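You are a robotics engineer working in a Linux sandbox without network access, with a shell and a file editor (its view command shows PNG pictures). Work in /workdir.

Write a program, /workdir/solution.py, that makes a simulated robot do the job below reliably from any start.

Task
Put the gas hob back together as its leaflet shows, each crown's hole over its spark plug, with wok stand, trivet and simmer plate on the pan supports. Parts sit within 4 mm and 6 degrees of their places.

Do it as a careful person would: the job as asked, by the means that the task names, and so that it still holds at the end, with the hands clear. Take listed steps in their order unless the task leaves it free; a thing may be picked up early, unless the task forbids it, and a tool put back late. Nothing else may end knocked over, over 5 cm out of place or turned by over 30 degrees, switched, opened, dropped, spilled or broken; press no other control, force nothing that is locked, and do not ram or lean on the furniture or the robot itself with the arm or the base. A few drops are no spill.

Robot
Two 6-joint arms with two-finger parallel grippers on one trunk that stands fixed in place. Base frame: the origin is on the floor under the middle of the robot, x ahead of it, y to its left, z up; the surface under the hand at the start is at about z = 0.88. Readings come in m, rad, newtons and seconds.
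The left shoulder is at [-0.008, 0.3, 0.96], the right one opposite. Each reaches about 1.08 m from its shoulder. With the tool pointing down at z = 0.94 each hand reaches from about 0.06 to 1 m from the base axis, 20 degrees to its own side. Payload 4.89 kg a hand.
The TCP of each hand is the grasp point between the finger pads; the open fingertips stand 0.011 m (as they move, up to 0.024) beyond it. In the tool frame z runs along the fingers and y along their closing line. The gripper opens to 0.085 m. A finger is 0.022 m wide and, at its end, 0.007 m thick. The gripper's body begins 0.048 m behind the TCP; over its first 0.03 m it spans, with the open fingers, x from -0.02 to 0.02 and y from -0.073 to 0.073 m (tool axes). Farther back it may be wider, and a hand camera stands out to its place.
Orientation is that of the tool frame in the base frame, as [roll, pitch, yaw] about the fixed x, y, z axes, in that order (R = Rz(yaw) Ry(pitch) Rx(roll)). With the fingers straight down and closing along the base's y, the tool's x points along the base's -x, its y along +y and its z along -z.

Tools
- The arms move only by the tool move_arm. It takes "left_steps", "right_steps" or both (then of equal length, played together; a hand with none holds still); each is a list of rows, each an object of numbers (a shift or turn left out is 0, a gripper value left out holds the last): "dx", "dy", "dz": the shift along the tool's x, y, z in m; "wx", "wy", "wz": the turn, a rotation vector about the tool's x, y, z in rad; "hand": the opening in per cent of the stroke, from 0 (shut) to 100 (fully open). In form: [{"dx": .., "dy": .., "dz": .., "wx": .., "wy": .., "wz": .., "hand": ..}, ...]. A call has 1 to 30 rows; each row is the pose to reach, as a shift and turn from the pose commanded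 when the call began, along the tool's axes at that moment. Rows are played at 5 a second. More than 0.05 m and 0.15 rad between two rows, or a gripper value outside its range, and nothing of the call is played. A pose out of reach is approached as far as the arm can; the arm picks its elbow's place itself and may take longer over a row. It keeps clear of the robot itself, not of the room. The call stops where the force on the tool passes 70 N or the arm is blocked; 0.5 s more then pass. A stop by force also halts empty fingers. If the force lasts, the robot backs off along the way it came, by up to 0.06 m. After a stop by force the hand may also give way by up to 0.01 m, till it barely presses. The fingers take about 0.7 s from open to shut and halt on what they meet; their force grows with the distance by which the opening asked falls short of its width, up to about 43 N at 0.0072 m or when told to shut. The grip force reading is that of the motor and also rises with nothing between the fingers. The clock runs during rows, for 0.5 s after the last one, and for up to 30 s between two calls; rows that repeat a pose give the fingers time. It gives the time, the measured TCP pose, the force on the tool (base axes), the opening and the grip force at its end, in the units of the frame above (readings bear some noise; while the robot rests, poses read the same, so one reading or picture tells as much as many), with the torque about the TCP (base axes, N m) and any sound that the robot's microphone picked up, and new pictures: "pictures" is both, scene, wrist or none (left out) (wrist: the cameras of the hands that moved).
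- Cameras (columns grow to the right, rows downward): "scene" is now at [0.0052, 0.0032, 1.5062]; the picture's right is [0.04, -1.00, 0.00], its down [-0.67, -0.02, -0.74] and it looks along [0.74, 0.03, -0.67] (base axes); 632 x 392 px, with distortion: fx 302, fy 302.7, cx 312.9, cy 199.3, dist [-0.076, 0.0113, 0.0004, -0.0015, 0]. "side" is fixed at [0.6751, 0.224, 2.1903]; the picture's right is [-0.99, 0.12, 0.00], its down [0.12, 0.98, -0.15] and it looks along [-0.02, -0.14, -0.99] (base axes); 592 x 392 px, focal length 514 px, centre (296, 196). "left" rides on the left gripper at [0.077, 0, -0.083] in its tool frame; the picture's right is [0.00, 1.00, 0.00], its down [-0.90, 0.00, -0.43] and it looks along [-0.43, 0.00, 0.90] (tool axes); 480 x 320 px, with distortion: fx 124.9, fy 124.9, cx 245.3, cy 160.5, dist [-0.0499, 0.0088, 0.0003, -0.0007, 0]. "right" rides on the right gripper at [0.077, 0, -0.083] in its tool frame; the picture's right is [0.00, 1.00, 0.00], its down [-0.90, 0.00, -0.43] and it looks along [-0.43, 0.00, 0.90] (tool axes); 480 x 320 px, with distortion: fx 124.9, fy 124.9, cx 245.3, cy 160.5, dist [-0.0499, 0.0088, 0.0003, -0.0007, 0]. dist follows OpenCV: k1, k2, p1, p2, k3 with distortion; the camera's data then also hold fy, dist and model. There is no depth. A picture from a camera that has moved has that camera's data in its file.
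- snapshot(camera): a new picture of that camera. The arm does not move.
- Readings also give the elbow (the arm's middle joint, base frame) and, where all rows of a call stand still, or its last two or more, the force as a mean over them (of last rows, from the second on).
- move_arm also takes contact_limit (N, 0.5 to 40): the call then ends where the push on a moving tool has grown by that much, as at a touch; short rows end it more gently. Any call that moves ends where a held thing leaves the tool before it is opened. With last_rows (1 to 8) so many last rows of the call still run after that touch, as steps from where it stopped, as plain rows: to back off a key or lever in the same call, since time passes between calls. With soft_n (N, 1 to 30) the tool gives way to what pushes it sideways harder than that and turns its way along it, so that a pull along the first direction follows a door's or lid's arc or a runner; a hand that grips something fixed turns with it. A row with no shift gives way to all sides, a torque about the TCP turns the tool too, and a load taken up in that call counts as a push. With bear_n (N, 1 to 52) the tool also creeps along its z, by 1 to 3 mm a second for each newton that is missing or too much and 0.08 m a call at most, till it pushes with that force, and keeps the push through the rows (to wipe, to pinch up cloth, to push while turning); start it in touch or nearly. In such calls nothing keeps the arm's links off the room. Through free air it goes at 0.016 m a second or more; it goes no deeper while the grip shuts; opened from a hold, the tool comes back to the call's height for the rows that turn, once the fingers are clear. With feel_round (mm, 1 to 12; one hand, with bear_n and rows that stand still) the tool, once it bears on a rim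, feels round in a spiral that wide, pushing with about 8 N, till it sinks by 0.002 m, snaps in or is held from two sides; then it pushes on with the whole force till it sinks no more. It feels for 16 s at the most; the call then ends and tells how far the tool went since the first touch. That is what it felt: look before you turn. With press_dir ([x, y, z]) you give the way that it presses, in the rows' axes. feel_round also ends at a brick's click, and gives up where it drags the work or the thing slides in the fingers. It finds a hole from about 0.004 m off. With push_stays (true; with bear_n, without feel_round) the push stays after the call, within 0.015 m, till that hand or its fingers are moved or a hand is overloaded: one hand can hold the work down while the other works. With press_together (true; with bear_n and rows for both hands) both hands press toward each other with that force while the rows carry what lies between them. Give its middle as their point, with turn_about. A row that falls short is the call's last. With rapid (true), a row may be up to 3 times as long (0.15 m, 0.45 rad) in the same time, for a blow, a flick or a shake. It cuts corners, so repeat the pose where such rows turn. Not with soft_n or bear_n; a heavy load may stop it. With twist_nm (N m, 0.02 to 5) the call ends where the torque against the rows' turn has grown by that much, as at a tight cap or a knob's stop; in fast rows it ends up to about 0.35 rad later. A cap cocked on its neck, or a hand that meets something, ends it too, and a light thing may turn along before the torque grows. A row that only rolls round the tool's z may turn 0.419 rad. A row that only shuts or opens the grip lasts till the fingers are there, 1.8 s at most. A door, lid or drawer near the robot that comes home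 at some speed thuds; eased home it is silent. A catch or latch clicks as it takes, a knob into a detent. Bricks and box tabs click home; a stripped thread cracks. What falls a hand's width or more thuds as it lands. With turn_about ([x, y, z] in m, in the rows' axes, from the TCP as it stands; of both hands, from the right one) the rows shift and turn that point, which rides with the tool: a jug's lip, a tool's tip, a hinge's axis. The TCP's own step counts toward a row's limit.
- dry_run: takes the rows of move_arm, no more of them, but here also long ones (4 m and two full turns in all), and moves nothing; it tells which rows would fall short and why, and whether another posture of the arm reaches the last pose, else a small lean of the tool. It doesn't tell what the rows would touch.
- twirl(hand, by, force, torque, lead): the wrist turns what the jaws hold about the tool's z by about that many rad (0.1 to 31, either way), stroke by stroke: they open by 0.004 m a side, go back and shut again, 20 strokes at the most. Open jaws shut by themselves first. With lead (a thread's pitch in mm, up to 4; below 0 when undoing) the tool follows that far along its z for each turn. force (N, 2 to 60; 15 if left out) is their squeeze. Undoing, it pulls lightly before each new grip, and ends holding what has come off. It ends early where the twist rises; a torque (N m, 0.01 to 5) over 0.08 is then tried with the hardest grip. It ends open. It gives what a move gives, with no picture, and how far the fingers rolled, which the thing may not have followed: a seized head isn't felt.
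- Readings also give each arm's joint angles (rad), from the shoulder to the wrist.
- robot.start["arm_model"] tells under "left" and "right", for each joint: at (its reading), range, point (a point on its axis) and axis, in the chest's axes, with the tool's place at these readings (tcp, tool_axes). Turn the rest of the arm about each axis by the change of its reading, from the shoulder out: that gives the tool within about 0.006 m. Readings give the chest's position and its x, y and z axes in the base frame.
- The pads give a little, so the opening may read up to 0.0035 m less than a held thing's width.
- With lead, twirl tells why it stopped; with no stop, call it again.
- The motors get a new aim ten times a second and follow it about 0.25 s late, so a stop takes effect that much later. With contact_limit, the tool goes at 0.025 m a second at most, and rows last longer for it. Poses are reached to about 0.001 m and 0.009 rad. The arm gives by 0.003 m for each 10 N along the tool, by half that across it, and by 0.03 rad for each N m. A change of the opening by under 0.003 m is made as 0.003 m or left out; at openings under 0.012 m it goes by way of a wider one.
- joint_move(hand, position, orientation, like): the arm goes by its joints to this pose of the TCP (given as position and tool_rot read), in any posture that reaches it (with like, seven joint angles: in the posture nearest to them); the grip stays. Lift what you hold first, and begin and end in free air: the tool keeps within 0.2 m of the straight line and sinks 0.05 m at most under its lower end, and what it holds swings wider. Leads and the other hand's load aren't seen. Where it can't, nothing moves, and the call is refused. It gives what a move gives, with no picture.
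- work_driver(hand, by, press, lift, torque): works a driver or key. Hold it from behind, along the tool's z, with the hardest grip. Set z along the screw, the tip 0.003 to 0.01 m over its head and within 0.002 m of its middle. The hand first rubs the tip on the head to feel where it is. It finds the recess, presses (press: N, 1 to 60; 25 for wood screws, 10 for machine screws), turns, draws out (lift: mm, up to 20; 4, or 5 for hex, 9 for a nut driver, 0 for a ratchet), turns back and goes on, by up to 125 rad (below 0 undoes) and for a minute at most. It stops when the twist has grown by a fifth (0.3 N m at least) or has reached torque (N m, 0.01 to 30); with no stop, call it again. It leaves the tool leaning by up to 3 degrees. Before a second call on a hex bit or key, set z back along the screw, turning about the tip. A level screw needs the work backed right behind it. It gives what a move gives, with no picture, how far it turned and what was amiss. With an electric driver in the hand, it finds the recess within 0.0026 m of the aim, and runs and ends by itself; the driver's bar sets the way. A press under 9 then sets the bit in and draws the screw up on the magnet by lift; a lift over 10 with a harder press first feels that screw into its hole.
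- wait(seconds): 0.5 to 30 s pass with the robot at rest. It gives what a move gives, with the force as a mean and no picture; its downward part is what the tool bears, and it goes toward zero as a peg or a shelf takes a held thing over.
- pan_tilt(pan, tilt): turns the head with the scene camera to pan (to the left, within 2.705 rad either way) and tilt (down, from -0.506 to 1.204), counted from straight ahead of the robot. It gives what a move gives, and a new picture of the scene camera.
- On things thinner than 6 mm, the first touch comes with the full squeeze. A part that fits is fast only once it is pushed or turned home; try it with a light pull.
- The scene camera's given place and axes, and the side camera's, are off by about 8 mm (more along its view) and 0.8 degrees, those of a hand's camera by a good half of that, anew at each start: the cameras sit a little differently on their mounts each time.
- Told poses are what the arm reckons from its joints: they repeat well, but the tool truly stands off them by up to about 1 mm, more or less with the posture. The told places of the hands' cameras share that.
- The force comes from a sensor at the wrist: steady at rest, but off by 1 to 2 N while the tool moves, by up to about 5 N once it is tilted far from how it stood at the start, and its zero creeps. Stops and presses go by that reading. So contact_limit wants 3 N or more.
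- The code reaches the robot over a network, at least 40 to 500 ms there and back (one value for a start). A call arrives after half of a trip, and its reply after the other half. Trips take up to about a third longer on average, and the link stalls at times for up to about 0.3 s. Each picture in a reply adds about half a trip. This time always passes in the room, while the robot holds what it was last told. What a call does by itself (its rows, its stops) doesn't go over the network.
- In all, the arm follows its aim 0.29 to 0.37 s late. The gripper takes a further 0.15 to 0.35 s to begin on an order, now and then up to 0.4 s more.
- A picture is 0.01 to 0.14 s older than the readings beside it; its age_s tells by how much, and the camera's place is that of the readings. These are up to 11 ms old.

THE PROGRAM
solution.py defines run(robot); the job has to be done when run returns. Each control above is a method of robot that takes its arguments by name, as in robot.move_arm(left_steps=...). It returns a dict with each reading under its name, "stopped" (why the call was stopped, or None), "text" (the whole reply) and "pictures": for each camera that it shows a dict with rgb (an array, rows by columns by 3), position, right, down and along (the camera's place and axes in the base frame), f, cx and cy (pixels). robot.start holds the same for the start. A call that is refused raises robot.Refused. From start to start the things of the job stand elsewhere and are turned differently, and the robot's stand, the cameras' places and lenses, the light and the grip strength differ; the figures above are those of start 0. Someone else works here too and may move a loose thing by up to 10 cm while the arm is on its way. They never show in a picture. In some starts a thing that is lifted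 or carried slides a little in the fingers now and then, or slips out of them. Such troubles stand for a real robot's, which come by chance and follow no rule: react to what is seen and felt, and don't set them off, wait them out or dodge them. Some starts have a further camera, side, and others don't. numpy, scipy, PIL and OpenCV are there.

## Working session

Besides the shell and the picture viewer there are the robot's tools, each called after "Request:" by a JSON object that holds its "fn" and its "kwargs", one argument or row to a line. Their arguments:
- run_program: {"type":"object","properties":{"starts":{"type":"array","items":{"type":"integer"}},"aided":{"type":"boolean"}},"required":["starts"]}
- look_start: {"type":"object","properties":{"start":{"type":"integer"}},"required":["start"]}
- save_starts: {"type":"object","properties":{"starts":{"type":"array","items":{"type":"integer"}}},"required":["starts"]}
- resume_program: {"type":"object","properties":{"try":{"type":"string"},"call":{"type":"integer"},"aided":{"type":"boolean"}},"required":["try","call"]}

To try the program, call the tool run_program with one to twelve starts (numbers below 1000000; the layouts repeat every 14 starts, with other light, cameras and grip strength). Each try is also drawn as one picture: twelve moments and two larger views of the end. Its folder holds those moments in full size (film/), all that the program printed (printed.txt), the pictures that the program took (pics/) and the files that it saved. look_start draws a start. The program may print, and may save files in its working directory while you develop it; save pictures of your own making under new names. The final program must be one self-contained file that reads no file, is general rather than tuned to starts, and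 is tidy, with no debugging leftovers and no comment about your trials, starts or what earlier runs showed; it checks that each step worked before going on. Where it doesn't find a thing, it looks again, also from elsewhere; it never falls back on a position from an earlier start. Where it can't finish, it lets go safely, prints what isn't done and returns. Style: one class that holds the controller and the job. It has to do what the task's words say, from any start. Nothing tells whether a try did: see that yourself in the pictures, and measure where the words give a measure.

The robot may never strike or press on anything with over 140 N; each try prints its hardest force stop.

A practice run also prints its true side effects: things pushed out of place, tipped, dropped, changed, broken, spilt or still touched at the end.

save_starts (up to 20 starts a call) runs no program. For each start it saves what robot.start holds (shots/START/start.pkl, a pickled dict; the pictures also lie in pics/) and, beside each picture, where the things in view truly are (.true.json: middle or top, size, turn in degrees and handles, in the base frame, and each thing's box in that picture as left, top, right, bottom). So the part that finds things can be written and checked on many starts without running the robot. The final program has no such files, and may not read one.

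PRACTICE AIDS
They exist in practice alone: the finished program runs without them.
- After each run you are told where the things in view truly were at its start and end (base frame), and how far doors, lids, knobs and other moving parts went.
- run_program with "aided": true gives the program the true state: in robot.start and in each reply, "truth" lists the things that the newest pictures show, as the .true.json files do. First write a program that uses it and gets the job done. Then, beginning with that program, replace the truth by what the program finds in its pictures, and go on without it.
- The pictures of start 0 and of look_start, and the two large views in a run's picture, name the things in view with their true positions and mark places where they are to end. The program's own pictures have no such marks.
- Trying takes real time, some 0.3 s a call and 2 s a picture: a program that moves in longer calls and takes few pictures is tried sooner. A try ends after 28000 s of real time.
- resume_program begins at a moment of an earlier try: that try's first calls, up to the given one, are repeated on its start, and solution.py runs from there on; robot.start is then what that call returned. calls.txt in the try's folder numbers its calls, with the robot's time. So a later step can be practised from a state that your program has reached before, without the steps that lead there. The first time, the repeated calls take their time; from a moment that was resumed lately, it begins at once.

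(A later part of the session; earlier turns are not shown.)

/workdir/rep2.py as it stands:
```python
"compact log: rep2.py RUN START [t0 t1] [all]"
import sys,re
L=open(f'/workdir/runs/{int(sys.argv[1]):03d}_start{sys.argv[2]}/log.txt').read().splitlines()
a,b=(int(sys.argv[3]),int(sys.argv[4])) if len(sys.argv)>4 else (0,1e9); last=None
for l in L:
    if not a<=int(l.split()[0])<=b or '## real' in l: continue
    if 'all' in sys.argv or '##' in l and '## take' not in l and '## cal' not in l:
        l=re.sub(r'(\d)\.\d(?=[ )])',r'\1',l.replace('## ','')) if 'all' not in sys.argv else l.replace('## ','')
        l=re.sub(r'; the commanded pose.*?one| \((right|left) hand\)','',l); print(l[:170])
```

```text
truly, at the end (base frame, m): medium burner crown middle [0.856, -0.09, 0.9], turned -28.0 degrees; medium burner cap middle [0.857, -0.089, 0.91], turned -90.0 degrees; wok burner crown middle [0.655, -0.077, 0.904], turned -89.0 degrees; wok centre cap middle [0.655, -0.077, 0.915], turned -90.0 degrees; wok burner ring middle [0.655, -0.076, 0.916], turned -89.0 degrees; large burner crown middle [0.854, -0.403, 0.9], turned -20.0 degrees; large burner cap middle [0.856, -0.402, 0.91], turned -96.0 degrees; small burner crown middle [0.654, -0.402, 0.897], turned -16.0 degrees; small burner cap middle [0.653, -0.402, 0.908], turned -90.0 degrees; left pan support middle [0.755, -0.119, 0.909], turned -91.0 degrees; right pan support middle [0.755, -0.402, 0.907], turned -90.0 degrees; wok stand middle [0.657, -0.07, 0.947], turned -90.0 degrees; brass trivet middle [0.654, -0.402, 0.933], turned -91.0 degrees; simmer plate middle [0.846, -0.393, 0.934], turned -89.0 degrees; large burner knob middle [0.533, -0.42, 0.896], turned to 0.0 degrees (shut 0.0, open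 270.0); small burner knob middle [0.533, -0.36, 0.896], turned to 0.0 degrees (shut 0.0, open 270.0)
truly, parts that move: medium burner knob turns from 0 (shut) to 270 (open) degrees: 0 at the start, 0 to 0 on the way, 0 at the end; wok burner knob turns from 0 (shut) to 270 (open) degrees: 0 at the start, 0 to 0 on the way, 0 at the end; large burner knob turns from 0 (shut) to 270 (open) degrees: 0 at the start, 0 to 0 on the way, 0 at the end; small burner knob turns from 0 (shut) to 270 (open) degrees: 0 at the start, 0 to 0 on the way, 0 at the end; top pan unit pan drawer slides from 0 (shut) to 475 (open) mm: 0 at the start, 0 to 0 on the way, 0 at the end; gas cock turns from 90 (shut) to 0 (open) degrees: 90 at the start, 90 to 90 on the way, 90 at the end; kettle lid turns from 0 (shut) to 82 (open) degrees: -0 at the start, -0 to -0 on the way, -0 at the end; kettle switch turns from 0 (shut) to 14 (open) degrees: 0 at the start, 0 to 0 on the way, 0 at the end
The hob is back together.

start 118: the program ran to its end; ended at 1176 s after 414 calls; force stops 0; side effects: none; picture: runs/044_start118/film.png
truly, at the start (base frame, m): medium burner crown middle [0.918, 0.237, 0.889], turned -117.0 degrees; medium burner cap middle [0.809, 0.038, 0.882], turned -90.0 degrees; wok burner crown middle [0.673, 0.347, 0.891], turned -90.0 degrees; wok centre cap middle [0.613, 0.16, 0.882], turned -90.0 degrees; wok burner ring middle [0.615, 0.072, 0.883], turned -90.0 degrees; large burner crown middle [0.795, 0.193, 0.889], turned -153.0 degrees; large burner cap middle [0.738, 0.087, 0.882], turned -90.0 degrees; small burner crown middle [0.544, 0.208, 0.89], turned 4.0 degrees; small burner cap middle [0.839, 0.098, 0.882], turned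 -90.0 degrees; left pan support middle [1.031, -0.18, 1.077], turned -89.0 degrees; right pan support middle [1.031, -0.461, 1.078], turned -90.0 degrees; wok stand middle [0.377, 0.352, 0.901], turned -83.0 degrees; brass trivet middle [0.451, 0.118, 0.888], turned -91.0 degrees; simmer plate middle [0.376, 0.21, 0.89], turned 150.0 degrees
truly, at the end (base frame, m): medium burner crown middle [0.856, -0.14, 0.9], turned -28.0 degrees; medium burner cap middle [0.857, -0.14, 0.91], turned -90.0 degrees; wok burner crown middle [0.656, -0.126, 0.904], turned -89.0 degrees; wok centre cap middle [0.656, -0.127, 0.915], turned -90.0 degrees; wok burner ring middle [0.656, -0.126, 0.916], turned -89.0 degrees; large burner crown middle [0.854, -0.453, 0.9], turned -18.0 degrees; large burner cap middle [0.853, -0.452, 0.91], turned -84.0 degrees; small burner crown middle [0.655, -0.453, 0.897], turned -15.0 degrees; small burner cap middle [0.654, -0.453, 0.908], turned -89.0 degrees; left pan support middle [0.756, -0.17, 0.909], turned -91.0 degrees; right pan support middle [0.755, -0.452, 0.907], turned -90.0 degrees; wok stand middle [0.657, -0.121, 0.947], turned -91.0 degrees; brass trivet middle [0.654, -0.452, 0.933], turned -91.0 degrees; simmer plate middle [0.376, 0.21, 0.89], turned 150.0 degrees; large burner knob middle [0.533, -0.47, 0.896], turned to 0.0 degrees (shut 0.0, open 270.0); small burner knob middle [0.533, -0.41, 0.896], turned to 0.0 degrees (shut 0.0, open 270.0)
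truly, parts that move: large burner knob turns from 0 (shut) to 270 (open) degrees: 0 at the start, 0 to 0 on the way, 0 at the end; small burner knob turns from 0 (shut) to 270 (open) degrees: 0 at the start, 0 to 0 on the way, 0 at the end; medium burner knob turns from 0 (shut) to 270 (open) degrees: 0 at the start, 0 to 0 on the way, 0 at the end; wok burner knob turns from 0 (shut) to 270 (open) degrees: 0 at the start, 0 to 0 on the way, 0 at the end; top pan unit pan drawer slides from 0 (shut) to 475 (open) mm: 0 at the start, 0 to 0 on the way, 0 at the end; gas cock turns from 90 (shut) to 0 (open) degrees: 90 at the start, 90 to 90 on the way, 90 at the end; kettle lid turns from 0 (shut) to 82 (open) degrees: -0 at the start, -0 to -0 on the way, -0 at the end
Giving up: no arm can get at the simmer plate
Not in place: simmer plate

start 119: the program ran to its end; ended at 1076 s after 380 calls; force stops 0; side effects: none; picture: runs/044_start119/film.png
truly, at the start (base frame, m): medium burner crown middle [0.91, 0.279, 0.889], turned 3.0 degrees; medium burner cap middle [0.809, 0.088, 0.882], turned -90.0 degrees; wok burner crown middle [0.656, 0.42, 0.891], turned -95.0 degrees; wok centre cap middle [0.607, 0.211, 0.882], turned -92.0 degrees; wok burner ring middle [0.606, 0.122, 0.883], turned -92.0 degrees; large burner crown middle [0.795, 0.243, 0.889], turned -153.0 degrees; large burner cap middle [0.738, 0.137, 0.882], turned -90.0 degrees; small burner crown middle [0.552, 0.284, 0.89], turned -15.0 degrees; small burner cap middle [0.839, 0.148, 0.882], turned -90.0 degrees; left pan support middle [1.031, -0.13, 1.077], turned -89.0 degrees; right pan support middle [1.031, -0.411, 1.078], turned -90.0 degrees; wok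 stand middle [0.424, 0.396, 0.901], turned -91.0 degrees; brass trivet middle [0.438, 0.147, 0.888], turned -95.0 degrees; simmer plate middle [0.393, 0.259, 0.89], turned 160.0 degrees; hood fan switch middle [0.614, -0.176, 1.609], slid to 0.0 (shut 0.0, open 0.028); medium burner knob middle [0.533, -0.24, 0.896], turned to 0.0 degrees (shut 0.0, open 270.0)
truly, at the end (base frame, m): medium burner crown middle [0.857, -0.089, 0.9], turned -28.0 degrees; medium burner cap middle [0.857, -0.089, 0.91], turned -89.0 degrees; wok burner crown middle [0.655, -0.078, 0.904], turned -89.0 degrees; wok centre cap middle [0.655, -0.079, 0.915], turned -94.0 degrees; wok burner ring middle [0.655, -0.078, 0.916], turned -94.0 degrees; large burner crown middle [0.853, -0.403, 0.9], turned -20.0 degrees; large burner cap middle [0.857, -0.401, 0.911], turned -97.0 degrees; small burner crown middle [0.654, -0.402, 0.897], turned -15.0 degrees; small burner cap middle [0.655, -0.402, 0.908], turned -90.0 degrees; left pan support middle [0.756, -0.119, 0.909], turned -91.0 degrees; right pan support middle [0.756, -0.402, 0.907], turned -90.0 degrees; wok stand middle [0.658, -0.071, 0.947], turned -91.0 degrees; brass trivet middle [0.655, -0.402, 0.933], turned -90.0 degrees; simmer plate middle [0.847, -0.393, 0.934], turned -89.0 degrees; large burner knob middle [0.533, -0.42, 0.896], turned to 0.0 degrees (shut 0.0, open 270.0); small burner knob middle [0.533, -0.36, 0.896], turned to 0.0 degrees (shut 0.0, open 270.0)
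truly, parts that move: hood fan switch slides from 0 (shut) to 28 (open) mm: 0 at the start, 0 to 0 on the way, 0 at the end; medium burner knob turns from 0 (shut) to 270 (open) degrees: 0 at the start, 0 to 0 on the way, 0 at the end; large burner knob turns from 0 (shut) to 270 (open) degrees: 0 at the start, 0 to 0 on the way, 0 at the end; small burner knob turns from 0 (shut) to 270 (open) degrees: 0 at the start, 0 to 0 on the way, 0 at the end; wok burner knob turns from 0 (shut) to 270 (open) degrees: 0 at the start, 0 to 0 on the way, 0 at the end; top pan unit pan drawer slides from 0 (shut) to 475 (open) mm: 0 at the start, 0 to 0 on the way, 0 at the end; gas cock turns from 90 (shut) to 0 (open) degrees: 90 at the start, 90 to 90 on the way, 90 at the end; kettle lid turns from 0 (shut) to 82 (open) degrees: -0 at the start, -0 to -0 on the way, -0 at the end
The hob is back together.

start 120: the program ran to its end; ended at 1360 s after 451 calls; force stops 0; side effects: none; picture: runs/044_start120/film.png
truly, at the start (base frame, m): medium burner crown middle [0.921, 0.173, 0.889], turned 114.0 degrees; medium burner cap middle [0.809, -0.062, 0.882], turned -90.0 degrees; wok burner crown middle [0.672, 0.247, 0.891], turned -90.0 degrees; wok centre cap middle [0.541, 0.272, 0.882], turned -73.0 degrees; wok burner ring middle [0.608, -0.02, 0.883], turned -92.0 degrees; large burner crown middle [0.808, 0.095, 0.889], turned -162.0 degrees; large burner cap middle [0.738, -0.013, 0.882], turned -90.0 degrees; small burner crown middle [0.531, 0.151, 0.89], turned 0.0 degrees; small burner cap middle [0.839, -0.002, 0.882], turned -90.0 degrees; left pan support middle [1.031, -0.28, 1.077], turned -89.0 degrees; right pan support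 middle [1.031, -0.56, 1.078], turned -90.0 degrees; wok stand middle [0.406, 0.244, 0.901], turned -92.0 degrees; brass trivet middle [0.44, 0.002, 0.888], turned -91.0 degrees; simmer plate middle [0.369, 0.091, 0.89], turned 134.0 degrees; hood fan switch middle [0.614, -0.326, 1.609], slid to 0.0 (shut 0.0, open 0.028)
truly, at the end (base frame, m): medium burner crown middle [0.856, -0.239, 0.9], turned -27.0 degrees; medium burner cap middle [0.857, -0.239, 0.91], turned -90.0 degrees; wok burner crown middle [0.656, -0.227, 0.904], turned -86.0 degrees; wok centre cap middle [0.656, -0.227, 0.915], turned -73.0 degrees; wok burner ring middle [0.656, -0.226, 0.916], turned -92.0 degrees; large burner crown middle [0.855, -0.552, 0.9], turned -19.0 degrees; large burner cap middle [0.857, -0.553, 0.91], turned -75.0 degrees; small burner crown middle [0.653, -0.553, 0.897], turned -16.0 degrees; small burner cap middle [0.654, -0.552, 0.908], turned -89.0 degrees; left pan support middle [1.031, -0.28, 1.077], turned -89.0 degrees; right pan support middle [1.031, -0.56, 1.078], turned -90.0 degrees; wok stand middle [0.406, 0.244, 0.901], turned -92.0 degrees; brass trivet middle [0.44, 0.002, 0.888], turned -91.0 degrees; simmer plate middle [0.369, 0.091, 0.89], turned 134.0 degrees; large burner knob middle [0.533, -0.57, 0.896], turned to 0.0 degrees (shut 0.0, open 270.0); small burner knob middle [0.533, -0.51, 0.896], turned to 0.0 degrees (shut 0.0, open 270.0)
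truly, parts that move: hood fan switch slides from 0 (shut) to 28 (open) mm: 0 at the start, 0 to 0 on the way, 0 at the end; large burner knob turns from 0 (shut) to 270 (open) degrees: 0 at the start, 0 to 0 on the way, 0 at the end; small burner knob turns from 0 (shut) to 270 (open) degrees: 0 at the start, 0 to 0 on the way, 0 at the end; medium burner knob turns from 0 (shut) to 270 (open) degrees: 0 at the start, 0 to 0 on the way, 0 at the end; wok burner knob turns from 0 (shut) to 270 (open) degrees: 0 at the start, 0 to 0 on the way, 0 at the end; top pan unit pan drawer slides from 0 (shut) to 475 (open) mm: 0 at the start, 0 to 0 on the way, 0 at the end; gas cock turns from 90 (shut) to 0 (open) degrees: 90 at the start, 90 to 90 on the way, 90 at the end; kettle switch turns from 0 (shut) to 14 (open) degrees: 0 at the start, 0 to 0 on the way, 0 at the end
Giving up: the large crown is not in the fingers
Not in place: large cap, large crown, trivet, simmer plate, wok stand, left pan support, right pan support

start 121: the program ran to its end; ended at 1072 s after 383 calls; force stops 0; side effects: none; picture: runs/044_start121/film.png
truly, at the start (base frame, m): medium burner crown middle [0.898, -0.476, 0.889], turned 47.0 degrees; medium burner cap middle [0.705, -0.51, 0.882], turned -135.0 degrees; wok burner crown middle [0.849, -0.167, 0.891], turned -136.0 degrees; wok centre cap middle [0.764, -0.09, 0.882], turned 25.0 degrees; wok burner ring middle [0.592, -0.348, 0.883], turned -135.0 degrees; large burner crown middle [0.809, -0.392, 0.889], turned 158.0 degrees; large burner cap middle [0.689, -0.425, 0.882], turned -135.0 degrees; small burner crown middle [0.658, -0.219, 0.89], turned -43.0 degrees; small burner cap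 middle [0.769, -0.488, 0.882], turned -135.0 degrees; left pan support middle [0.709, -0.821, 1.077], turned -134.0 degrees; right pan support middle [0.51, -1.019, 1.078], turned -135.0 degrees; wok stand middle [0.622, 0.031, 0.901], turned -136.0 degrees; brass trivet middle [0.518, -0.21, 0.888], turned -139.0 degrees; simmer plate middle [0.519, -0.093, 0.89], turned 108.0 degrees; hood fan switch middle [0.38, -0.558, 1.609], slid to 0.0 (shut 0.0, open 0.028); grease filter middle [0.556, -0.617, 1.547], turned -135.0 degrees
truly, at the end (base frame, m): medium burner crown middle [0.614, -0.669, 0.9], turned -73.0 degrees; medium burner cap middle [0.613, -0.669, 0.91], turned -135.0 degrees; wok burner crown middle [0.479, -0.518, 0.904], turned -136.0 degrees; wok centre cap middle [0.48, -0.518, 0.915], turned 24.0 degrees; wok burner ring middle [0.479, -0.518, 0.916], turned -139.0 degrees; large burner crown middle [0.39, -0.889, 0.9], turned -65.0 degrees; large burner cap middle [0.392, -0.888, 0.91], turned -139.0 degrees; small burner crown middle [0.248, -0.747, 0.897], turned -61.0 degrees; small burner cap middle [0.249, -0.747, 0.908], turned -135.0 degrees; left pan support middle [0.521, -0.618, 0.909], turned -136.0 degrees; right pan support middle [0.321, -0.818, 0.907], turned -135.0 degrees; wok stand middle [0.486, -0.515, 0.947], turned -135.0 degrees; brass trivet middle [0.249, -0.747, 0.933], turned -135.0 degrees; simmer plate middle [0.392, -0.876, 0.934], turned -134.0 degrees; medium burner knob middle [0.278, -0.547, 0.896], turned to 0.0 degrees (shut 0.0, open 270.0); wok burner knob middle [0.236, -0.589, 0.896], turned to 0.0 degrees (shut 0.0, open 270.0)
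truly, parts that move: hood fan switch slides from 0 (shut) to 28 (open) mm: 0 at the start, 0 to 0 on the way, 0 at the end; medium burner knob turns from 0 (shut) to 270 (open) degrees: 0 at the start, 0 to 0 on the way, 0 at the end; wok burner knob turns from 0 (shut) to 270 (open) degrees: 0 at the start, 0 to 0 on the way, 0 at the end; large burner knob turns from 0 (shut) to 270 (open) degrees: 0 at the start, 0 to 0 on the way, 0 at the end; small burner knob turns from 0 (shut) to 270 (open) degrees: 0 at the start, 0 to 0 on the way, 0 at the end; top pan unit pan drawer slides from 0 (shut) to 475 (open) mm: 0 at the start, 0 to 0 on the way, 0 at the end; gas cock turns from 90 (shut) to 0 (open) degrees: 90 at the start, 90 to 90 on the way, 90 at the end
The hob is back together.

start 122: the program ran to its end; ended at 1471 s after 461 calls; force stops 0; side effects: none; picture: runs/044_start122/film.png
truly, at the start (base frame, m): medium burner crown middle [0.918, 0.195, 0.889], turned 89.0 degrees; medium burner cap middle [0.809, 0.038, 0.882], turned -90.0 degrees; wok burner crown middle [0.673, 0.347, 0.891], turned -90.0 degrees; wok centre cap middle [0.529, 0.383, 0.882], turned 31.0 degrees; wok burner ring middle [0.609, 0.086, 0.883], turned -93.0 degrees; large burner crown middle [0.795, 0.193, 0.889], turned -153.0 degrees; large burner cap middle [0.738, 0.087, 0.882], turned -90.0 degrees; small burner crown middle [0.555, 0.237, 0.89], turned 25.0 degrees; small burner cap middle [0.839, 0.098, 0.882], turned -90.0 degrees; left pan support middle [1.031, -0.18, 1.077], turned -89.0 degrees; right pan support middle [1.031, -0.461, 1.078], turned -90.0 degrees; wok stand middle [0.38, 0.353, 0.901], turned -78.0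 degrees; brass trivet middle [0.468, 0.101, 0.888], turned -99.0 degrees; simmer plate middle [0.392, 0.2, 0.89], turned 117.0 degrees; medium burner knob middle [0.533, -0.29, 0.896], turned to 0.0 degrees (shut 0.0, open 270.0); wok burner knob middle [0.533, -0.35, 0.896], turned to 0.0 degrees (shut 0.0, open 270.0)
truly, at the end (base frame, m): medium burner crown middle [0.857, -0.139, 0.9], turned -28.0 degrees; medium burner cap middle [0.857, -0.138, 0.91], turned -90.0 degrees; wok burner crown middle [0.657, -0.127, 0.904], turned -88.0 degrees; wok centre cap middle [0.657, -0.127, 0.915], turned 31.0 degrees; wok burner ring middle [0.658, -0.127, 0.916], turned -92.0 degrees; large burner crown middle [0.854, -0.453, 0.9], turned -19.0 degrees; large burner cap middle [0.853, -0.451, 0.91], turned -82.0 degrees; small burner crown middle [0.654, -0.452, 0.897], turned -16.0 degrees; small burner cap middle [0.653, -0.452, 0.908], turned -90.0 degrees; left pan support middle [0.756, -0.168, 0.909], turned -91.0 degrees; right pan support middle [0.755, -0.451, 0.907], turned -90.0 degrees; wok stand middle [0.657, -0.12, 0.947], turned -91.0 degrees; brass trivet middle [0.654, -0.452, 0.933], turned -89.0 degrees; simmer plate middle [0.846, -0.443, 0.934], turned -89.0 degrees; large burner knob middle [0.533, -0.47, 0.896], turned to 0.0 degrees (shut 0.0, open 270.0); small burner knob middle [0.533, -0.41, 0.896], turned to 0.0 degrees (shut 0.0, open 270.0)
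truly, parts that move: medium burner knob turns from 0 (shut) to 270 (open) degrees: 0 at the start, 0 to 0 on the way, 0 at the end; wok burner knob turns from 0 (shut) to 270 (open) degrees: 0 at the start, 0 to 0 on the way, 0 at the end; large burner knob turns from 0 (shut) to 270 (open) degrees: 0 at the start, 0 to 0 on the way, 0 at the end; small burner knob turns from 0 (shut) to 270 (open) degrees: 0 at the start, 0 to 0 on the way, 0 at the end; top pan unit pan drawer slides from 0 (shut) to 475 (open) mm: 0 at the start, 0 to 0 on the way, 0 at the end; gas cock turns from 90 (shut) to 0 (open) degrees: 90 at the start, 90 to 90 on the way, 90 at the end; kettle lid turns from 0 (shut) to 82 (open) degrees: -0 at the start, -0 to -0 on the way, -0 at the end
The hob is back together.

start 123: the program ran to its end; ended at 1659 s after 569 calls; force stops 0; side effects: none; picture: runs/044_start123/film.png
truly, at the start (base frame, m): medium burner crown middle [0.911, 0.251, 0.889], turned -14.0 degrees; medium burner cap middle [0.809, 0.088, 0.882], turned -90.0 degrees; wok burner crown middle [0.664, 0.414, 0.891], turned -92.0 degrees; wok centre cap middle [0.541, 0.36, 0.882], turned -41.0 degrees; wok burner ring middle [0.587, 0.13, 0.883], turned -100.0 degrees; large burner crown middle [0.795, 0.243, 0.889], turned -153.0 degrees; large burner cap middle [0.738, 0.137, 0.882], turned -90.0 degrees; small burner crown middle [0.531, 0.285, 0.89], turned -3.0 degrees; small burner cap middle [0.839, 0.148, 0.882], turned -90.0 degrees; left pan support middle [1.031, -0.13, 1.077], turned -89.0 degrees; right pan support middle [1.031, -0.411, 1.078], turned -90.0 degrees; wok stand middle [0.41, 0.42, 0.901], turned -90.0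 degrees; brass trivet middle [0.422, 0.19, 0.888], turned -55.0 degrees; simmer plate middle [0.358, 0.292, 0.89], turned 142.0 degrees; hood light switch middle [0.614, -0.276, 1.609], slid to 0.0 (shut 0.0, open 0.028); medium burner knob middle [0.533, -0.24, 0.896], turned to 0.0 degrees (shut 0.0, open 270.0)
truly, at the end (base frame, m): medium burner crown middle [0.856, -0.09, 0.9], turned -27.0 degrees; medium burner cap middle [0.856, -0.09, 0.91], turned -90.0 degrees; wok burner crown middle [0.655, -0.078, 0.904], turned -90.0 degrees; wok centre cap middle [0.654, -0.078, 0.915], turned -42.0 degrees; wok burner ring middle [0.654, -0.078, 0.916], turned -102.0 degrees; large burner crown middle [0.854, -0.403, 0.9], turned -20.0 degrees; large burner cap middle [0.857, -0.401, 0.911], turned -96.0 degrees; small burner crown middle [0.654, -0.402, 0.897], turned -15.0 degrees; small burner cap middle [0.654, -0.402, 0.908], turned -90.0 degrees; left pan support middle [0.755, -0.119, 0.909], turned -91.0 degrees; right pan support middle [0.756, -0.402, 0.907], turned -90.0 degrees; wok stand middle [0.658, -0.07, 0.947], turned -91.0 degrees; brass trivet middle [0.655, -0.402, 0.933], turned -89.0 degrees; simmer plate middle [0.847, -0.392, 0.934], turned -89.0 degrees; large burner knob middle [0.533, -0.42, 0.896], turned to 0.0 degrees (shut 0.0, open 270.0); hob leaflet middle [0.511, 0.643, 1.014], turned -7.0 degrees
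truly, parts that move: hood light switch slides from 0 (shut) to 28 (open) mm: 0 at the start, 0 to 0 on the way, 0 at the end; medium burner knob turns from 0 (shut) to 270 (open) degrees: 0 at the start, 0 to 0 on the way, 0 at the end; large burner knob turns from 0 (shut) to 270 (open) degrees: 0 at the start, 0 to 0 on the way, 0 at the end; small burner knob turns from 0 (shut) to 270 (open) degrees: 0 at the start, 0 to 0 on the way, 0 at the end; wok burner knob turns from 0 (shut) to 270 (open) degrees: 0 at the start, 0 to 0 on the way, 0 at the end; top pan unit pan drawer slides from 0 (shut) to 475 (open) mm: 0 at the start, 0 to 0 on the way, 0 at the end; gas cock turns from 90 (shut) to 0 (open) degrees: 90 at the start, 90 to 90 on the way, 90 at the end
The hob is back together.

start 124: the program ran to its end; ended at 1182 s after 408 calls; force stops 0; side effects: none; picture: runs/044_start124/film.png
truly, at the start (base frame, m): medium burner crown middle [0.921, -0.469, 0.889], turned -113.0 degrees; medium burner cap middle [0.705, -0.51, 0.882], turned -135.0 degrees; wok burner crown middle [0.827, -0.195, 0.891], turned -135.0 degrees; wok centre cap middle [0.744, -0.087, 0.882], turned 145.0 degrees; wok burner ring middle [0.592, -0.348, 0.883], turned -135.0 degrees; large burner crown middle [0.805, -0.39, 0.889], turned 162.0 degrees; large burner cap middle [0.689, -0.425, 0.882], turned -135.0 degrees; small burner crown middle [0.671, -0.176, 0.89], turned -30.0 degrees; small burner cap middle [0.769, -0.488, 0.882], turned -135.0 degrees; left pan support middle [0.709, -0.821, 1.077], turned -134.0 degrees; right pan support middle [0.51, -1.019, 1.078], turned -135.0 degrees; wok stand middle [0.638, 0.007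, 0.901], turned -132.0 degrees; brass trivet middle [0.528, -0.208, 0.888], turned -129.0 degrees; simmer plate middle [0.511, -0.095, 0.89], turned 87.0 degrees; hood fan switch middle [0.38, -0.558, 1.609], slid to 0.0 (shut 0.0, open 0.028); hood light switch middle [0.31, -0.629, 1.609], slid to 0.0 (shut 0.0, open 0.028)
truly, at the end (base frame, m): medium burner crown middle [0.614, -0.668, 0.9], turned -73.0 degrees; medium burner cap middle [0.614, -0.668, 0.91], turned -134.0 degrees; wok burner crown middle [0.479, -0.518, 0.904], turned -136.0 degrees; wok centre cap middle [0.478, -0.518, 0.915], turned 144.0 degrees; wok burner ring middle [0.479, -0.517, 0.916], turned -140.0 degrees; large burner crown middle [0.39, -0.889, 0.9], turned -65.0 degrees; large burner cap middle [0.394, -0.888, 0.911], turned -138.0 degrees; small burner crown middle [0.249, -0.747, 0.897], turned -60.0 degrees; small burner cap middle [0.249, -0.747, 0.908], turned -79.0 degrees; left pan support middle [0.521, -0.619, 0.909], turned -136.0 degrees; right pan support middle [0.322, -0.819, 0.907], turned -135.0 degrees; wok stand middle [0.486, -0.515, 0.947], turned -136.0 degrees; brass trivet middle [0.25, -0.749, 0.933], turned -136.0 degrees; simmer plate middle [0.394, -0.877, 0.934], turned -135.0 degrees; medium burner knob middle [0.278, -0.547, 0.896], turned to 0.0 degrees (shut 0.0, open 270.0); wok burner knob middle [0.236, -0.589, 0.896], turned to 0.0 degrees (shut 0.0, open 270.0)
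truly, parts that move: hood fan switch slides from 0 (shut) to 28 (open) mm: 0 at the start, 0 to 0 on the way, 0 at the end; hood light switch slides from 0 (shut) to 28 (open) mm: 0 at the start, 0 to 0 on the way, 0 at the end; medium burner knob turns from 0 (shut) to 270 (open) degrees: 0 at the start, 0 to 0 on the way, 0 at the end; wok burner knob turns from 0 (shut) to 270 (open) degrees: 0 at the start, 0 to 0 on the way, 0 at the end; top pan unit pan drawer slides from 0 (shut) to 475 (open) mm: 0 at the start, 0 to 0 on the way, 0 at the end; large burner knob turns from 0 (shut) to 270 (open) degrees: 0 at the start, 0 to 0 on the way, 0 at the end; small burner knob turns from 0 (shut) to 270 (open) degrees: 0 at the start, 0 to 0 on the way, 0 at the end; gas cock turns from 90 (shut) to 0 (open) degrees: 90 at the start, 90 to 90 on the way, 90 at the end
The hob is back together.

start 125: the program ran to its end; ended at 1214 s after 406 calls; force stops 0; side effects: none; picture: runs/044_start125/film.png
truly, at the start (base frame, m): medium burner crown middle [0.914, 0.243, 0.889], turned 96.0 degrees; medium burner cap middle [0.809, 0.038, 0.882], turned -90.0 degrees; wok burner crown middle [0.602, 0.382, 0.891], turned -92.0 degrees; wok centre cap middle [0.608, 0.153, 0.882], turned -90.0 degrees; wok burner ring middle [0.611, 0.065, 0.883], turned -90.0 degrees; large burner crown middle [0.795, 0.193, 0.889], turned -153.0 degrees; large burner cap middle [0.738, 0.087, 0.882], turned -90.0 degrees; small burner crown middle [0.564, 0.261, 0.89], turned 37.0 degrees; small burner cap middle [0.839, 0.098, 0.882], turned -90.0 degrees; left pan support middle [1.031, -0.18, 1.077], turned -89.0 degrees; right pan support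 middle [1.031, -0.461, 1.078], turned -90.0 degrees; wok stand middle [0.384, 0.348, 0.901], turned -101.0 degrees; brass trivet middle [0.472, 0.133, 0.888], turned -92.0 degrees; simmer plate middle [0.367, 0.197, 0.89], turned 135.0 degrees; hood fan switch middle [0.614, -0.226, 1.609], slid to 0.0 (shut 0.0, open 0.028); medium burner knob middle [0.533, -0.29, 0.896], turned to 0.0 degrees (shut 0.0, open 270.0)
truly, at the end (base frame, m): medium burner crown middle [0.856, -0.14, 0.9], turned -28.0 degrees; medium burner cap middle [0.857, -0.139, 0.91], turned -90.0 degrees; wok burner crown middle [0.655, -0.127, 0.904], turned -86.0 degrees; wok centre cap middle [0.656, -0.127, 0.915], turned -90.0 degrees; wok burner ring middle [0.655, -0.127, 0.916], turned -88.0 degrees; large burner crown middle [0.854, -0.453, 0.9], turned -18.0 degrees; large burner cap middle [0.853, -0.452, 0.91], turned -84.0 degrees; small burner crown middle [0.653, -0.453, 0.897], turned -15.0 degrees; small burner cap middle [0.654, -0.452, 0.908], turned -90.0 degrees; left pan support middle [0.755, -0.17, 0.909], turned -91.0 degrees; right pan support middle [0.754, -0.452, 0.907], turned -90.0 degrees; wok stand middle [0.658, -0.121, 0.947], turned -90.0 degrees; brass trivet middle [0.653, -0.452, 0.933], turned -90.0 degrees; simmer plate middle [0.845, -0.443, 0.934], turned -89.0 degrees; large burner knob middle [0.533, -0.47, 0.896], turned to 0.0 degrees (shut 0.0, open 270.0); small burner knob middle [0.533, -0.41, 0.896], turned to 0.0 degrees (shut 0.0, open 270.0)
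truly, parts that move: hood fan switch slides from 0 (shut) to 28 (open) mm: 0 at the start, 0 to 0 on the way, 0 at the end; medium burner knob turns from 0 (shut) to 270 (open) degrees: 0 at the start, 0 to 0 on the way, 0 at the end; large burner knob turns from 0 (shut) to 270 (open) degrees: 0 at the start, 0 to 0 on the way, 0 at the end; small burner knob turns from 0 (shut) to 270 (open) degrees: 0 at the start, 0 to 0 on the way, 0 at the end; wok burner knob turns from 0 (shut) to 270 (open) degrees: 0 at the start, 0 to 0 on the way, 0 at the end; top pan unit pan drawer slides from 0 (shut) to 475 (open) mm: 0 at the start, 0 to 0 on the way, 0 at the end; gas cock turns from 90 (shut) to 0 (open) degrees: 90 at the start, 90 to 90 on the way, 90 at the end; kettle lid turns from 0 (shut) to 82 (open) degrees: -0 at the start, -0 to -0 on the way, -0 at the end
The hob is back together.
```

```bash
cd /workdir && ls runs/044_start114 && tail -c 600 runs/044_start114/printed.txt; for s in 114 115 116 117 118 119 120 121 122 123 124 125; do echo "== $s"; grep -h "TROUBLE\|## hunt" runs/044_start$s/log.txt | sed 's/## //; s/; the commanded.*|/ |/' | cut -c1-150 | head -14; done
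```

```text
calls.txt
data.pkl
film
film.png
hunts.pkl
log.txt
pics
printed.txt
solution.py
The hob is back together.
== 114
416 TROUBLE the large crown is not in the fingers | (-180.5 547.0 9.0) y-147 t0
427 hunt 0.57 (-180.3 547.8 0.0) (0.6 -0.6 0.0) 213.00 from (-223.3 538.0 0.0) | (-180.5 547.0 9.0) y-147 t0
== 115
952 TROUBLE something is in the way of the fingers | (-294.5 386.0 8.0) y-91 t0
== 116
420 TROUBLE the large crown is not in the fingers | (-193.5 491.0 10.0) y-154 t3
434 hunt 0.60 (-192.8 490.8 0.5) (0.0 0.0 0.0) 205.50 from (-192.3 491.3 0.0) | (-192.5 491.0 9.0) y-154 t0
457 TROUBLE the large crown is not in the fingers | (-193.5 491.0 10.0) y-154 t3
472 hunt 0.65 (-192.6 491.0 0.5) (0.6 -0.6 0.0) 205.50 from (-193.1 490.7 0.0) | (-193.5 491.0 9.0) y-154 t0
534 TROUBLE the large crown does not sit right | (57.5 -125.0 45.0) y-20 t11
550 hunt 0.31 (56.9 -122.7 51.0) (7.1 7.7 0.0) 339.00 from (123.6 -162.0 11.0) | (95.5 -51.0 54.0) y-20 t11
572 TROUBLE the large crown is not in the fingers | (-86.5 17.0 15.0) y-38 t0
587 hunt 0.82 (-86.4 17.4 6.5) (0.6 0.0 0.0) 321.00 from (-82.9 12.9 5.0) | (-86.5 17.0 15.0) y-38 t0
608 TROUBLE the large crown is not in the fingers | (-88.5 17.0 16.0) y-39 t4
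623 hunt 0.87 (-87.6 17.1 6.5) (-0.6 -1.9 0.0) 321.00 from (-86.4 17.4 5.0) | (-87.5 17.0 15.0) y-39 t0
868 TROUBLE the wok cap does not sit right | (-73.5 162.0 35.0) y150 t2
884 hunt 0.74 (-73.1 162.8 30.5) (-3.7 1.2 0.0) 0.00 from (-75.1 163.3 33.0) | (-73.5 162.0 35.0) y150 t2
1401 TROUBLE no arm can get at the simmer plate | (-371.5 482.0 10.0) y132 t0
== 117
421 TROUBLE the large crown is not in the fingers | (-195.5 490.0 10.0) y-155 t3
436 hunt 0.53 (-194.7 490.0 0.0) (0.6 -0.6 0.0) 205.50 from (-194.5 490.0 0.0) | (-195.5 490.0 9.0) y-155 t0
1233 TROUBLE the simmer plate does not sit right | (115.5 -153.0 54.0) y-89 t1
1242 hunt 0.79 (124.9 -162.5 47.5) (0.0 -0.8 0.0) 136.50 from (123.6 -162.0 45.0) | (115.5 -153.0 54.0) y-89 t1
== 118
1117 TROUBLE no arm can get at the simmer plate | (-354.5 500.0 10.0) y150 t0
1122 TROUBLE no arm can get at the simmer plate | (-354.5 500.0 10.0) y150 t0
1126 TROUBLE no arm can get at the simmer plate | (-354.5 500.0 10.0) y150 t0
1131 TROUBLE no arm can get at the simmer plate | (-354.5 500.0 10.0) y150 t0
1135 TROUBLE no arm can get at the simmer plate | (-354.5 500.0 10.0) y150 t0
1139 TROUBLE no arm can get at the simmer plate | (-354.5 500.0 10.0) y150 t0
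1144 TROUBLE no arm can get at the simmer plate | (-354.5 500.0 10.0) y150 t0
1148 TROUBLE no arm can get at the simmer plate | (-354.5 500.0 10.0) y150 t0
1152 TROUBLE no arm can get at the simmer plate | (-354.5 500.0 10.0) y150 t0
1157 TROUBLE no arm can get at the simmer plate | (-354.5 500.0 10.0) y150 t0
1161 TROUBLE no arm can get at the simmer plate | (-354.5 500.0 10.0) y150 t0
1166 TROUBLE no arm can get at the simmer plate | (-354.5 500.0 10.0) y150 t0
== 119
== 120
667 TROUBLE a pose is out of reach of the right arm | (123.5 -162.0 30.0) y-85 t0
676 TROUBLE the large crown does not sit right | (123.5 -163.0 20.0) y-19 t0
688 hunt 0.30 (115.4 -162.5 29.0) (1.3 -0.6 0.0) 271.50 from (123.6 -162.0 11.0) | (123.5 -163.0 20.0) y-19 t0
706 TROUBLE the large crown is not in the fingers | (124.5 -163.0 20.0) y-20 t0
717 hunt 0.30 (118.6 -160.7 46.0) (-7.7 -22.5 0.0) 37.50 from (115.1 -162.9 5.0) | (124.5 -163.0 20.0) y-20 t0
747 hunt 0.28 (136.4 -166.2 31.5) (12.9 4.5 0.0) 210.00 from (205.1 -162.9 5.0) | (124.5 -163.0 20.0) y-20 t0
755 hunt 0.31 (125.6 -135.7 48.0) (8.4 1.3 0.0) 136.50 from (115.1 -72.9 5.0) | (124.5 -163.0 20.0) y-20 t0
773 TROUBLE the large crown is not in the fingers | (124.5 -163.0 20.0) y-20 t0
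784 hunt 0.29 (116.6 -158.5 29.0) (-1.3 1.3 0.0) 81.00 from (126.1 -139.0 5.0) | (124.5 -163.0 20.0) y-20 t0
815 hunt 0.20 (148.9 -147.0 56.0) (-23.8 0.6 0.0) 204.00 from (216.1 -139.0 5.0) | (124.5 -163.0 20.0) y-20 t0
825 hunt 0.23 (193.6 -32.0 -4.5) (12.2 18.0 0.0) 289.50 from (126.1 -49.0 5.0) | (124.5 -163.0 20.0) y-20 t0
837 hunt 0.24 (103.9 -156.0 42.5) (-20.6 5.8 0.0) 328.50 from (36.1 -139.0 5.0) | (124.5 -163.0 20.0) y-20 t0
846 hunt 0.30 (125.9 -161.0 24.5) (-4.5 3.9 0.0) 274.50 from (126.1 -229.0 5.0) | (124.5 -163.0 20.0) y-20 t0
861 TROUBLE the large crown is not in the fingers | (123.5 -162.0 20.0) y-18 t0
== 121
74 TROUBLE no way leads the right arm there | (191.4 488.7 9.0) y92 t0
209 TROUBLE the large crown is not in the fingers | (68.4 484.5 10.0) y203 t5
226 hunt 0.61 (68.9 484.1 0.0) (0.0 -0.6 0.0) 204.00 from (68.9 483.6 0.0) | (69.1 485.2 9.0) y204 t0
== 122
496 TROUBLE the large crown does not sit right | (134.5 -152.0 26.0) y-15 t1
511 hunt 0.72 (133.8 -152.5 17.0) (0.6 -1.9 0.0) 345.00 from (123.6 -162.0 11.0) | (133.5 -152.0 26.0) y-15 t0
1286 TROUBLE something is in the way of the fingers | (-262.5 391.0 8.0) y-99 t0
== 123
298 TROUBLE the large crown is not in the fingers | (64.5 483.0 11.0) y-153 t5
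316 hunt 0.60 (63.9 482.2 0.0) (0.0 -1.3 0.0) 205.50 from (63.9 483.2 0.0) | (63.5 483.0 9.0) y-154 t0
347 TROUBLE the large crown is not in the fingers | (63.5 482.0 10.0) y-154 t2
368 hunt 0.55 (63.6 482.0 1.0) (0.0 0.0 0.0) 207.00 from (63.6 482.5 0.0) | (63.5 482.0 9.0) y-154 t0
457 TROUBLE the large crown is not in the fingers | (-192.5 498.0 10.0) y-154 t4
469 hunt 0.64 (-192.0 498.8 0.5) (0.6 -0.6 0.0) 205.50 from (-192.0 498.0 0.0) | (-192.5 499.0 9.0) y-154 t0
528 TROUBLE the large crown does not sit right | (92.5 -128.0 19.0) y-14 t2
544 hunt 0.63 (92.6 -129.0 11.0) (0.6 -2.6 0.0) 346.50 from (123.6 -162.0 11.0) | (92.5 -128.0 19.0) y-14 t2
605 hunt 0.24 (-119.0 471.8 54.5) (10.9 12.9 0.0) 174.00 from (-190.0 495.0 0.0) | (-134.5 397.0 62.0) y-45 t13
637 hunt 0.28 (-121.7 421.8 53.0) (5.8 3.9 0.0) 48.00 from (-100.0 495.0 0.0) | (-198.5 438.0 62.0) y-135 t12
647 hunt 0.25 (-209.2 515.3 55.5) (14.8 -0.6 0.0) 241.50 from (-190.0 585.0 0.0) | (-288.5 529.0 62.0) y-135 t13
659 hunt 0.31 (-304.0 434.3 7.5) (0.6 5.8 0.0) 181.50 from (-280.0 495.0 0.0) | (-377.5 438.0 62.0) y-135 t13
710 hunt 0.21 (-251.0 516.5 45.5) (-0.6 0.6 0.0) 174.00 from (-190.0 495.0 0.0) | (-133.5 398.0 62.0) y-44 t7
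742 hunt 0.28 (-125.5 425.3 42.0) (-12.2 23.2 0.0) 147.00 from (-100.0 495.0 0.0) | (-199.5 437.0 60.0) y-133 t7
== 124
262 TROUBLE the large crown is not in the fingers | (64.1 484.5 10.0) y207 t3
286 hunt 0.61 (63.8 483.8 0.0) (0.6 0.0 0.0) 207.00 from (64.0 483.0 0.0) | (64.1 484.5 9.0) y207 t0
425 TROUBLE the small cap is not in the fingers | (44.3 272.3 8.0) y-94 t0
437 hunt 0.73 (43.7 271.0 6.5) (-3.2 -1.1 0.0) 0.00 from (43.7 276.7 5.0) | (44.3 272.3 8.0) y-94 t0
== 125
```

```bash
cd /workdir; ls -l --time-style=full-iso runs/044_start1*/log.txt | awk '{print $7,$9}'; python rep2.py 44 114 | grep -n "large cap" ; python rep2.py 44 114 0 2000 all | grep -A48 " lay/travel" | grep -v "travel\|rise" | cut -c1-120 | head -32
```

```text
21:03:43.669807329 runs/044_start114/log.txt
21:01:44.173802289 runs/044_start115/log.txt
21:08:04.513818331 runs/044_start116/log.txt
21:03:31.861806831 runs/044_start117/log.txt
21:02:32.545804329 runs/044_start118/log.txt
21:00:42.893799704 runs/044_start119/log.txt
21:06:15.581813737 runs/044_start120/log.txt
21:01:01.053800470 runs/044_start121/log.txt
21:06:49.393815163 runs/044_start122/log.txt
21:11:59.882260839 runs/044_start123/log.txt
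03:21:02.790762210 runs/044_start124/log.txt
21:02:09.181803344 runs/044_start125/log.txt
26:724 CARRY large cap (8 376 0) | (7 377 2) y-90 t0
803 r lay (123.4 -105.7 88.3) dz0.0 w4.3 F(-2 0 1) (125.5 -151.0 65.0) y-98 t27 
806 r lay/touch (123.5 -106.2 72.9) dz11.6 w4.3 F(-1 0 3) (125.5 -152.0 51.0) y-98 t26 TOUCH
808 r lay/grip (123.6 -106.3 72.9) dz0.0 w19.9 F(-2 1 2) (125.5 -150.0 48.0) y-98 t21 
810 r lay/slip_off (123.7 -97.1 63.3) dz-0.1 w19.9 F(-2 1 2) (125.5 -147.0 42.0) y-98 t14 
812 r lay/slip_off (123.7 -88.1 55.8) dz0.4 w19.9 F(-1 1 1) (125.5 -145.0 37.0) y-97 t7 
813 r lay/slip_off (123.9 -80.0 48.8) dz-0.6 w19.9 F(-2 0 2) (125.5 -144.0 32.0) y-98 t1 
815 r lay/slip_off (123.8 -66.2 47.9) dz0.5 w19.9 F(-2 0 2) (125.5 -145.0 31.0) y-97 t3 
825 r nudge/touch (123.9 -67.5 51.1) dz-0.3 w0.0 F(0 1 1) (125.5 -145.0 31.0) y-97 t3 
829 r nudge/touch (123.3 -93.7 51.7) dz0.3 w0.0 F(-0 1 1) (125.5 -156.0 31.0) y-97 t2 TOUCH
830 r nudge (123.5 -67.3 63.2) dz-0.2 w0.0 F(0 1 0) (125.5 -156.0 31.0) y-97 t2 
837 r nudge/touch (58.2 -162.5 51.2) dz-0.2 w0.0 F(0 1 1) (125.5 -156.0 31.0) y-97 t2 
839 r nudge/touch (66.6 -161.2 51.4) dz-0.0 w0.0 F(-1 1 1) (125.5 -156.0 31.0) y-97 t2 
840 r nudge (58.5 -162.4 63.1) dz-0.3 w0.0 F(0 1 0) (125.5 -156.0 31.0) y-97 t2 
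847 r nudge/touch (123.7 -238.4 51.0) dz-0.4 w0.0 F(0 1 1) (125.5 -156.0 31.0) y-97 t2 
850 r nudge/touch (123.8 -222.5 52.0) dz0.6 w0.0 F(0 0 0) (125.5 -156.0 31.0) y-97 t2 
852 r nudge (123.1 -238.4 63.3) dz-0.1 w0.0 F(-0 1 1) (125.5 -156.0 31.0) y-97 t2 
858 r nudge/touch (188.8 -162.3 51.5) dz0.1 w0.0 F(-0 0 0) (125.5 -156.0 31.0) y-97 t2 
860 r nudge/touch (180.8 -161.8 50.7) dz-0.7 w0.0 F(0 1 1) (125.5 -156.0 31.0) y-97 t2 
862 r nudge (188.4 -162.1 63.5) dz0.1 w0.0 F(-0 1 -0) (125.5 -156.0 31.0) y-97 t2 
867 check large crown 0.04 0.01 | (125.5 -156.0 31.0) y-97 t2
867 CARRY left pan support  | (300.5 110.0 197.0) y-89 t104
876 r lower_support/look (139.4 93.1 351.1) dz1.1 w39.6 F(-2 0 -2) (300.5 110.0 197.0) y-89 t104 
878 r lower_support/look (200.0 94.4 399.7) dz-0.3 w39.6 F(-3 -1 -2) (300.5 110.0 197.0) y-89 t104 
878 leaning 0.59 (335.2 110.2 390.7) 14.34 | (300.5 110.0 197.0) y-89 t104
880 r lower_support (288.6 84.3 396.7) dz0.1 w39.6 F(-3 -0 -1) (300.5 110.0 197.0) y-89 t104 
883 r lower_support/touch (327.7 93.9 391.3) dz-0.4 w39.6 F(-3 -1 -2) (300.5 110.0 197.0) y-89 t104 
885 r lower_support/grip (327.7 93.9 391.0) dz-0.7 w11.2 F(-3 0 -1) (301.5 110.0 197.0) y-89 t104 
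890 r lower_support (-24.9 100.5 320.2) dz-4.5 w13.2 F(-2 0 -7) (107.5 107.0 176.0) y-92 t52 
894 r lower_support (-160.2 100.0 42.0) dz-7.9 w10.0 F(-4 0 -7) (36.5 113.0 40.0) y-89 t3  SHORT
898 r lower_support/touch (-160.4 102.2 30.9) dz20.9 w10.0 F(-3 -2 -2) (36.5 114.0 35.0) y-90 t2 TOUCH
900 r lower_support/grip (-159.0 102.3 32.1) dz1.2 w22.3 F(-2 2 4) (35.5 114.0 32.0) y-90 t1 
```

```bash
cd /workdir && for s in 114 115 116 117 118 119 120 121 122 123 124 125; do echo "$s $(grep -h ' lay/touch\| lay/rise\| nudge/touch\|## check large' runs/044_start$s/log.txt | grep -v "crown 0.[0-9]* (" | python -c "
import sys,re
o=[]
for l in sys.stdin:
    m=re.findall(r'\(([-\d.]+) ([-\d.]+) ([-\d.]+)\) y-?\d+ t(\d+)',l)
    if m:
        x,y,z,t=map(float,m[-1]); o.append(('C' if 'check' in l else '')+f'{x-123.6:.0f},{y+162:.0f},{z:.0f}'+('T' if 'TOUCH' in l else ''))
print(' '.join(o))")"; done
```

```text
114 2,10,51T 2,17,31 2,17,31 2,6,31T 2,6,31 2,6,31 2,6,31 2,6,31 2,6,31 2,6,31 C2,6,31
115 1,10,50T 1,18,31 1,18,31 1,1,30 1,1,30 1,1,30 1,1,30 1,1,30 1,1,30 1,1,30 C1,1,30
116 -3,10,50T -3,18,31 -3,18,31 -3,3,31T -3,3,31 -2,3,31 -2,3,31 -2,3,31 -2,3,31 -2,3,31 C-2,3,31
117 3,10,52T 3,15,31 3,15,31 4,0,31 4,0,31 4,0,31 4,0,31 4,0,31 4,0,31 2,0,30 C2,0,30
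118 -3,11,50T -2,18,31 -2,18,31 -3,1,31 -3,1,31 -1,0,30 -1,0,30 -1,0,30 -1,0,30 -1,0,30 C-1,0,30
119 3,10,52T 3,14,31 3,14,31 3,1,31T 3,1,31 3,1,31 3,1,31 3,1,31 3,1,31 3,1,31 C3,1,31
120 -0,11,52T -0,18,31 -0,18,31 -0,0,30 -0,0,30 -0,0,30 -0,0,30 -0,0,30
121 2,11,53T 2,16,31 2,16,31 1,2,30 1,2,30 1,2,30 1,2,30 1,2,30 1,2,30 1,2,30 C1,2,30
122 -2,11,52T -1,16,31 -1,16,31 -1,1,30 -1,1,30 -1,1,30 -1,1,30 -1,1,30 -1,1,30 -1,1,30 C-1,1,30
123 3,11,49T 3,18,31 3,18,31 4,1,31 4,1,31 4,1,31 4,1,31 4,1,31 4,1,31 3,1,31 C3,1,31
124 3,9,53T 3,17,31 3,17,31 4,2,31 4,2,31 4,2,31 4,2,31 4,2,31 4,2,31 3,3,31 C3,3,31
125 -2,10,51T -1,18,31 -1,18,31 -2,0,30 -2,0,30 -1,0,30 -1,0,30 -1,0,30 -1,0,30 -1,0,30 C-1,0,30
```

```bash
cd /workdir && grep "## real" runs/044_start124/log.txt | cut -c1-60 | tr '\n' ';'; echo; grep "## real" runs/044_start123/log.txt | tail -2 | cut -c1-60; ls -l --time-style=full-iso runs/044_start124/pics | awk '{print $7,$9}' | grep png | awk 'NR%6==0' | cut -c1-8,19- | tr '\n' ';'
```

```text
143 ## real 739.01 21.38 | (127.1 151.4 20.0) y-27 t0;191 ## real 1760.06 28.59 | (-75.9 -161.8 17.0) y-15 t0;233 ## real 2671.45 35.02 | (-74.4 163.4 24.0) y-87 t0;266 ## real 3364.34 39.19 | (64.1 484.5 9.0) y207 t0;292 ## real 3941.77 44.29 | (64.1 484.5 9.0) y207 t0;350 ## real 5176.97 50.63 | (124.3 -159.7 20.0) y-22 t0;393 ## real 6007.57 57.62 | (126.4 152.1 30.0) y-89 t0;429 ## real 6696.13 63.16 | (44.3 272.3 8.0) y-94 t0;465 ## real 7549.09 69.27 | (110.1 360.7 2.0) y-34 t0;472 ## real 7735.35 70.17 | (-75.9 -161.8 17.0) y-15 t0;531 ## real 9168.98 77.07 | (-75.9 166.3 36.0) y-95 t0;584 ## real 10372.53 83.69 | (-75.9 162.0 35.0) y189 t0;633 ## real 11578.44 89.92 | (-75.9 -161.8 28.0) y-34 t0;761 ## real 14433.08 100.74 | (126.4 -159.0 31.0) y-93 t1;835 ## real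 16085.63 105.00 | (26.0 126.7 29.0) y-91 t0;936 ## real 18451.29 111.45 | (25.3 -159.7 27.0) y-90 t1;1003 ## real 20038.14 116.40 | (26.0 121.0 29.0) y-91 t0;1056 ## real 21329.54 126.06 | (-74.4 -160.4 53.0) y-92 t1;1114 ## real 22571.65 134.30 | (118.6 -151.2 54.0) y-90 t1;1164 ## real 23678.42 142.37 | (-72.3 169.8 67.0) y-91 t0;1168 ## real 23775.06 143.30 | (-73.7 -162.5 53.0) y-91 t1;1171 ## real 23848.08 144.24 | (118.6 -151.2 54.0) y-90 t1;1176 ## real 23946.17 145.34 | (-72.3 169.8 67.0) y-91 t0;1182 ## real 24072.50 146.09 | (-72.3 169.8 67.0) y-91 t0;
1652 ## real 1937.33 212.84 | (-72.5 170.0 67.0) y-91 t0
1659 ## real 1943.25 213.41 | (-72.5 170.0 67.0) y-91 t0
00:00:00 012_right.png;00:00:00 023_right.png;00:00:00 040_right.png;00:00:00 072_right.png;00:00:00 097_right.png;00:00:00 122_right.png;00:00:00 151_right.png;00:00:00 184_right.png;00:00:00 203_right.png;00:00:00 232_right.png;00:00:00 259_right.png;00:00:00 344_right.png;00:00:00 430_right.png;00:00:00 453_right.png;
```

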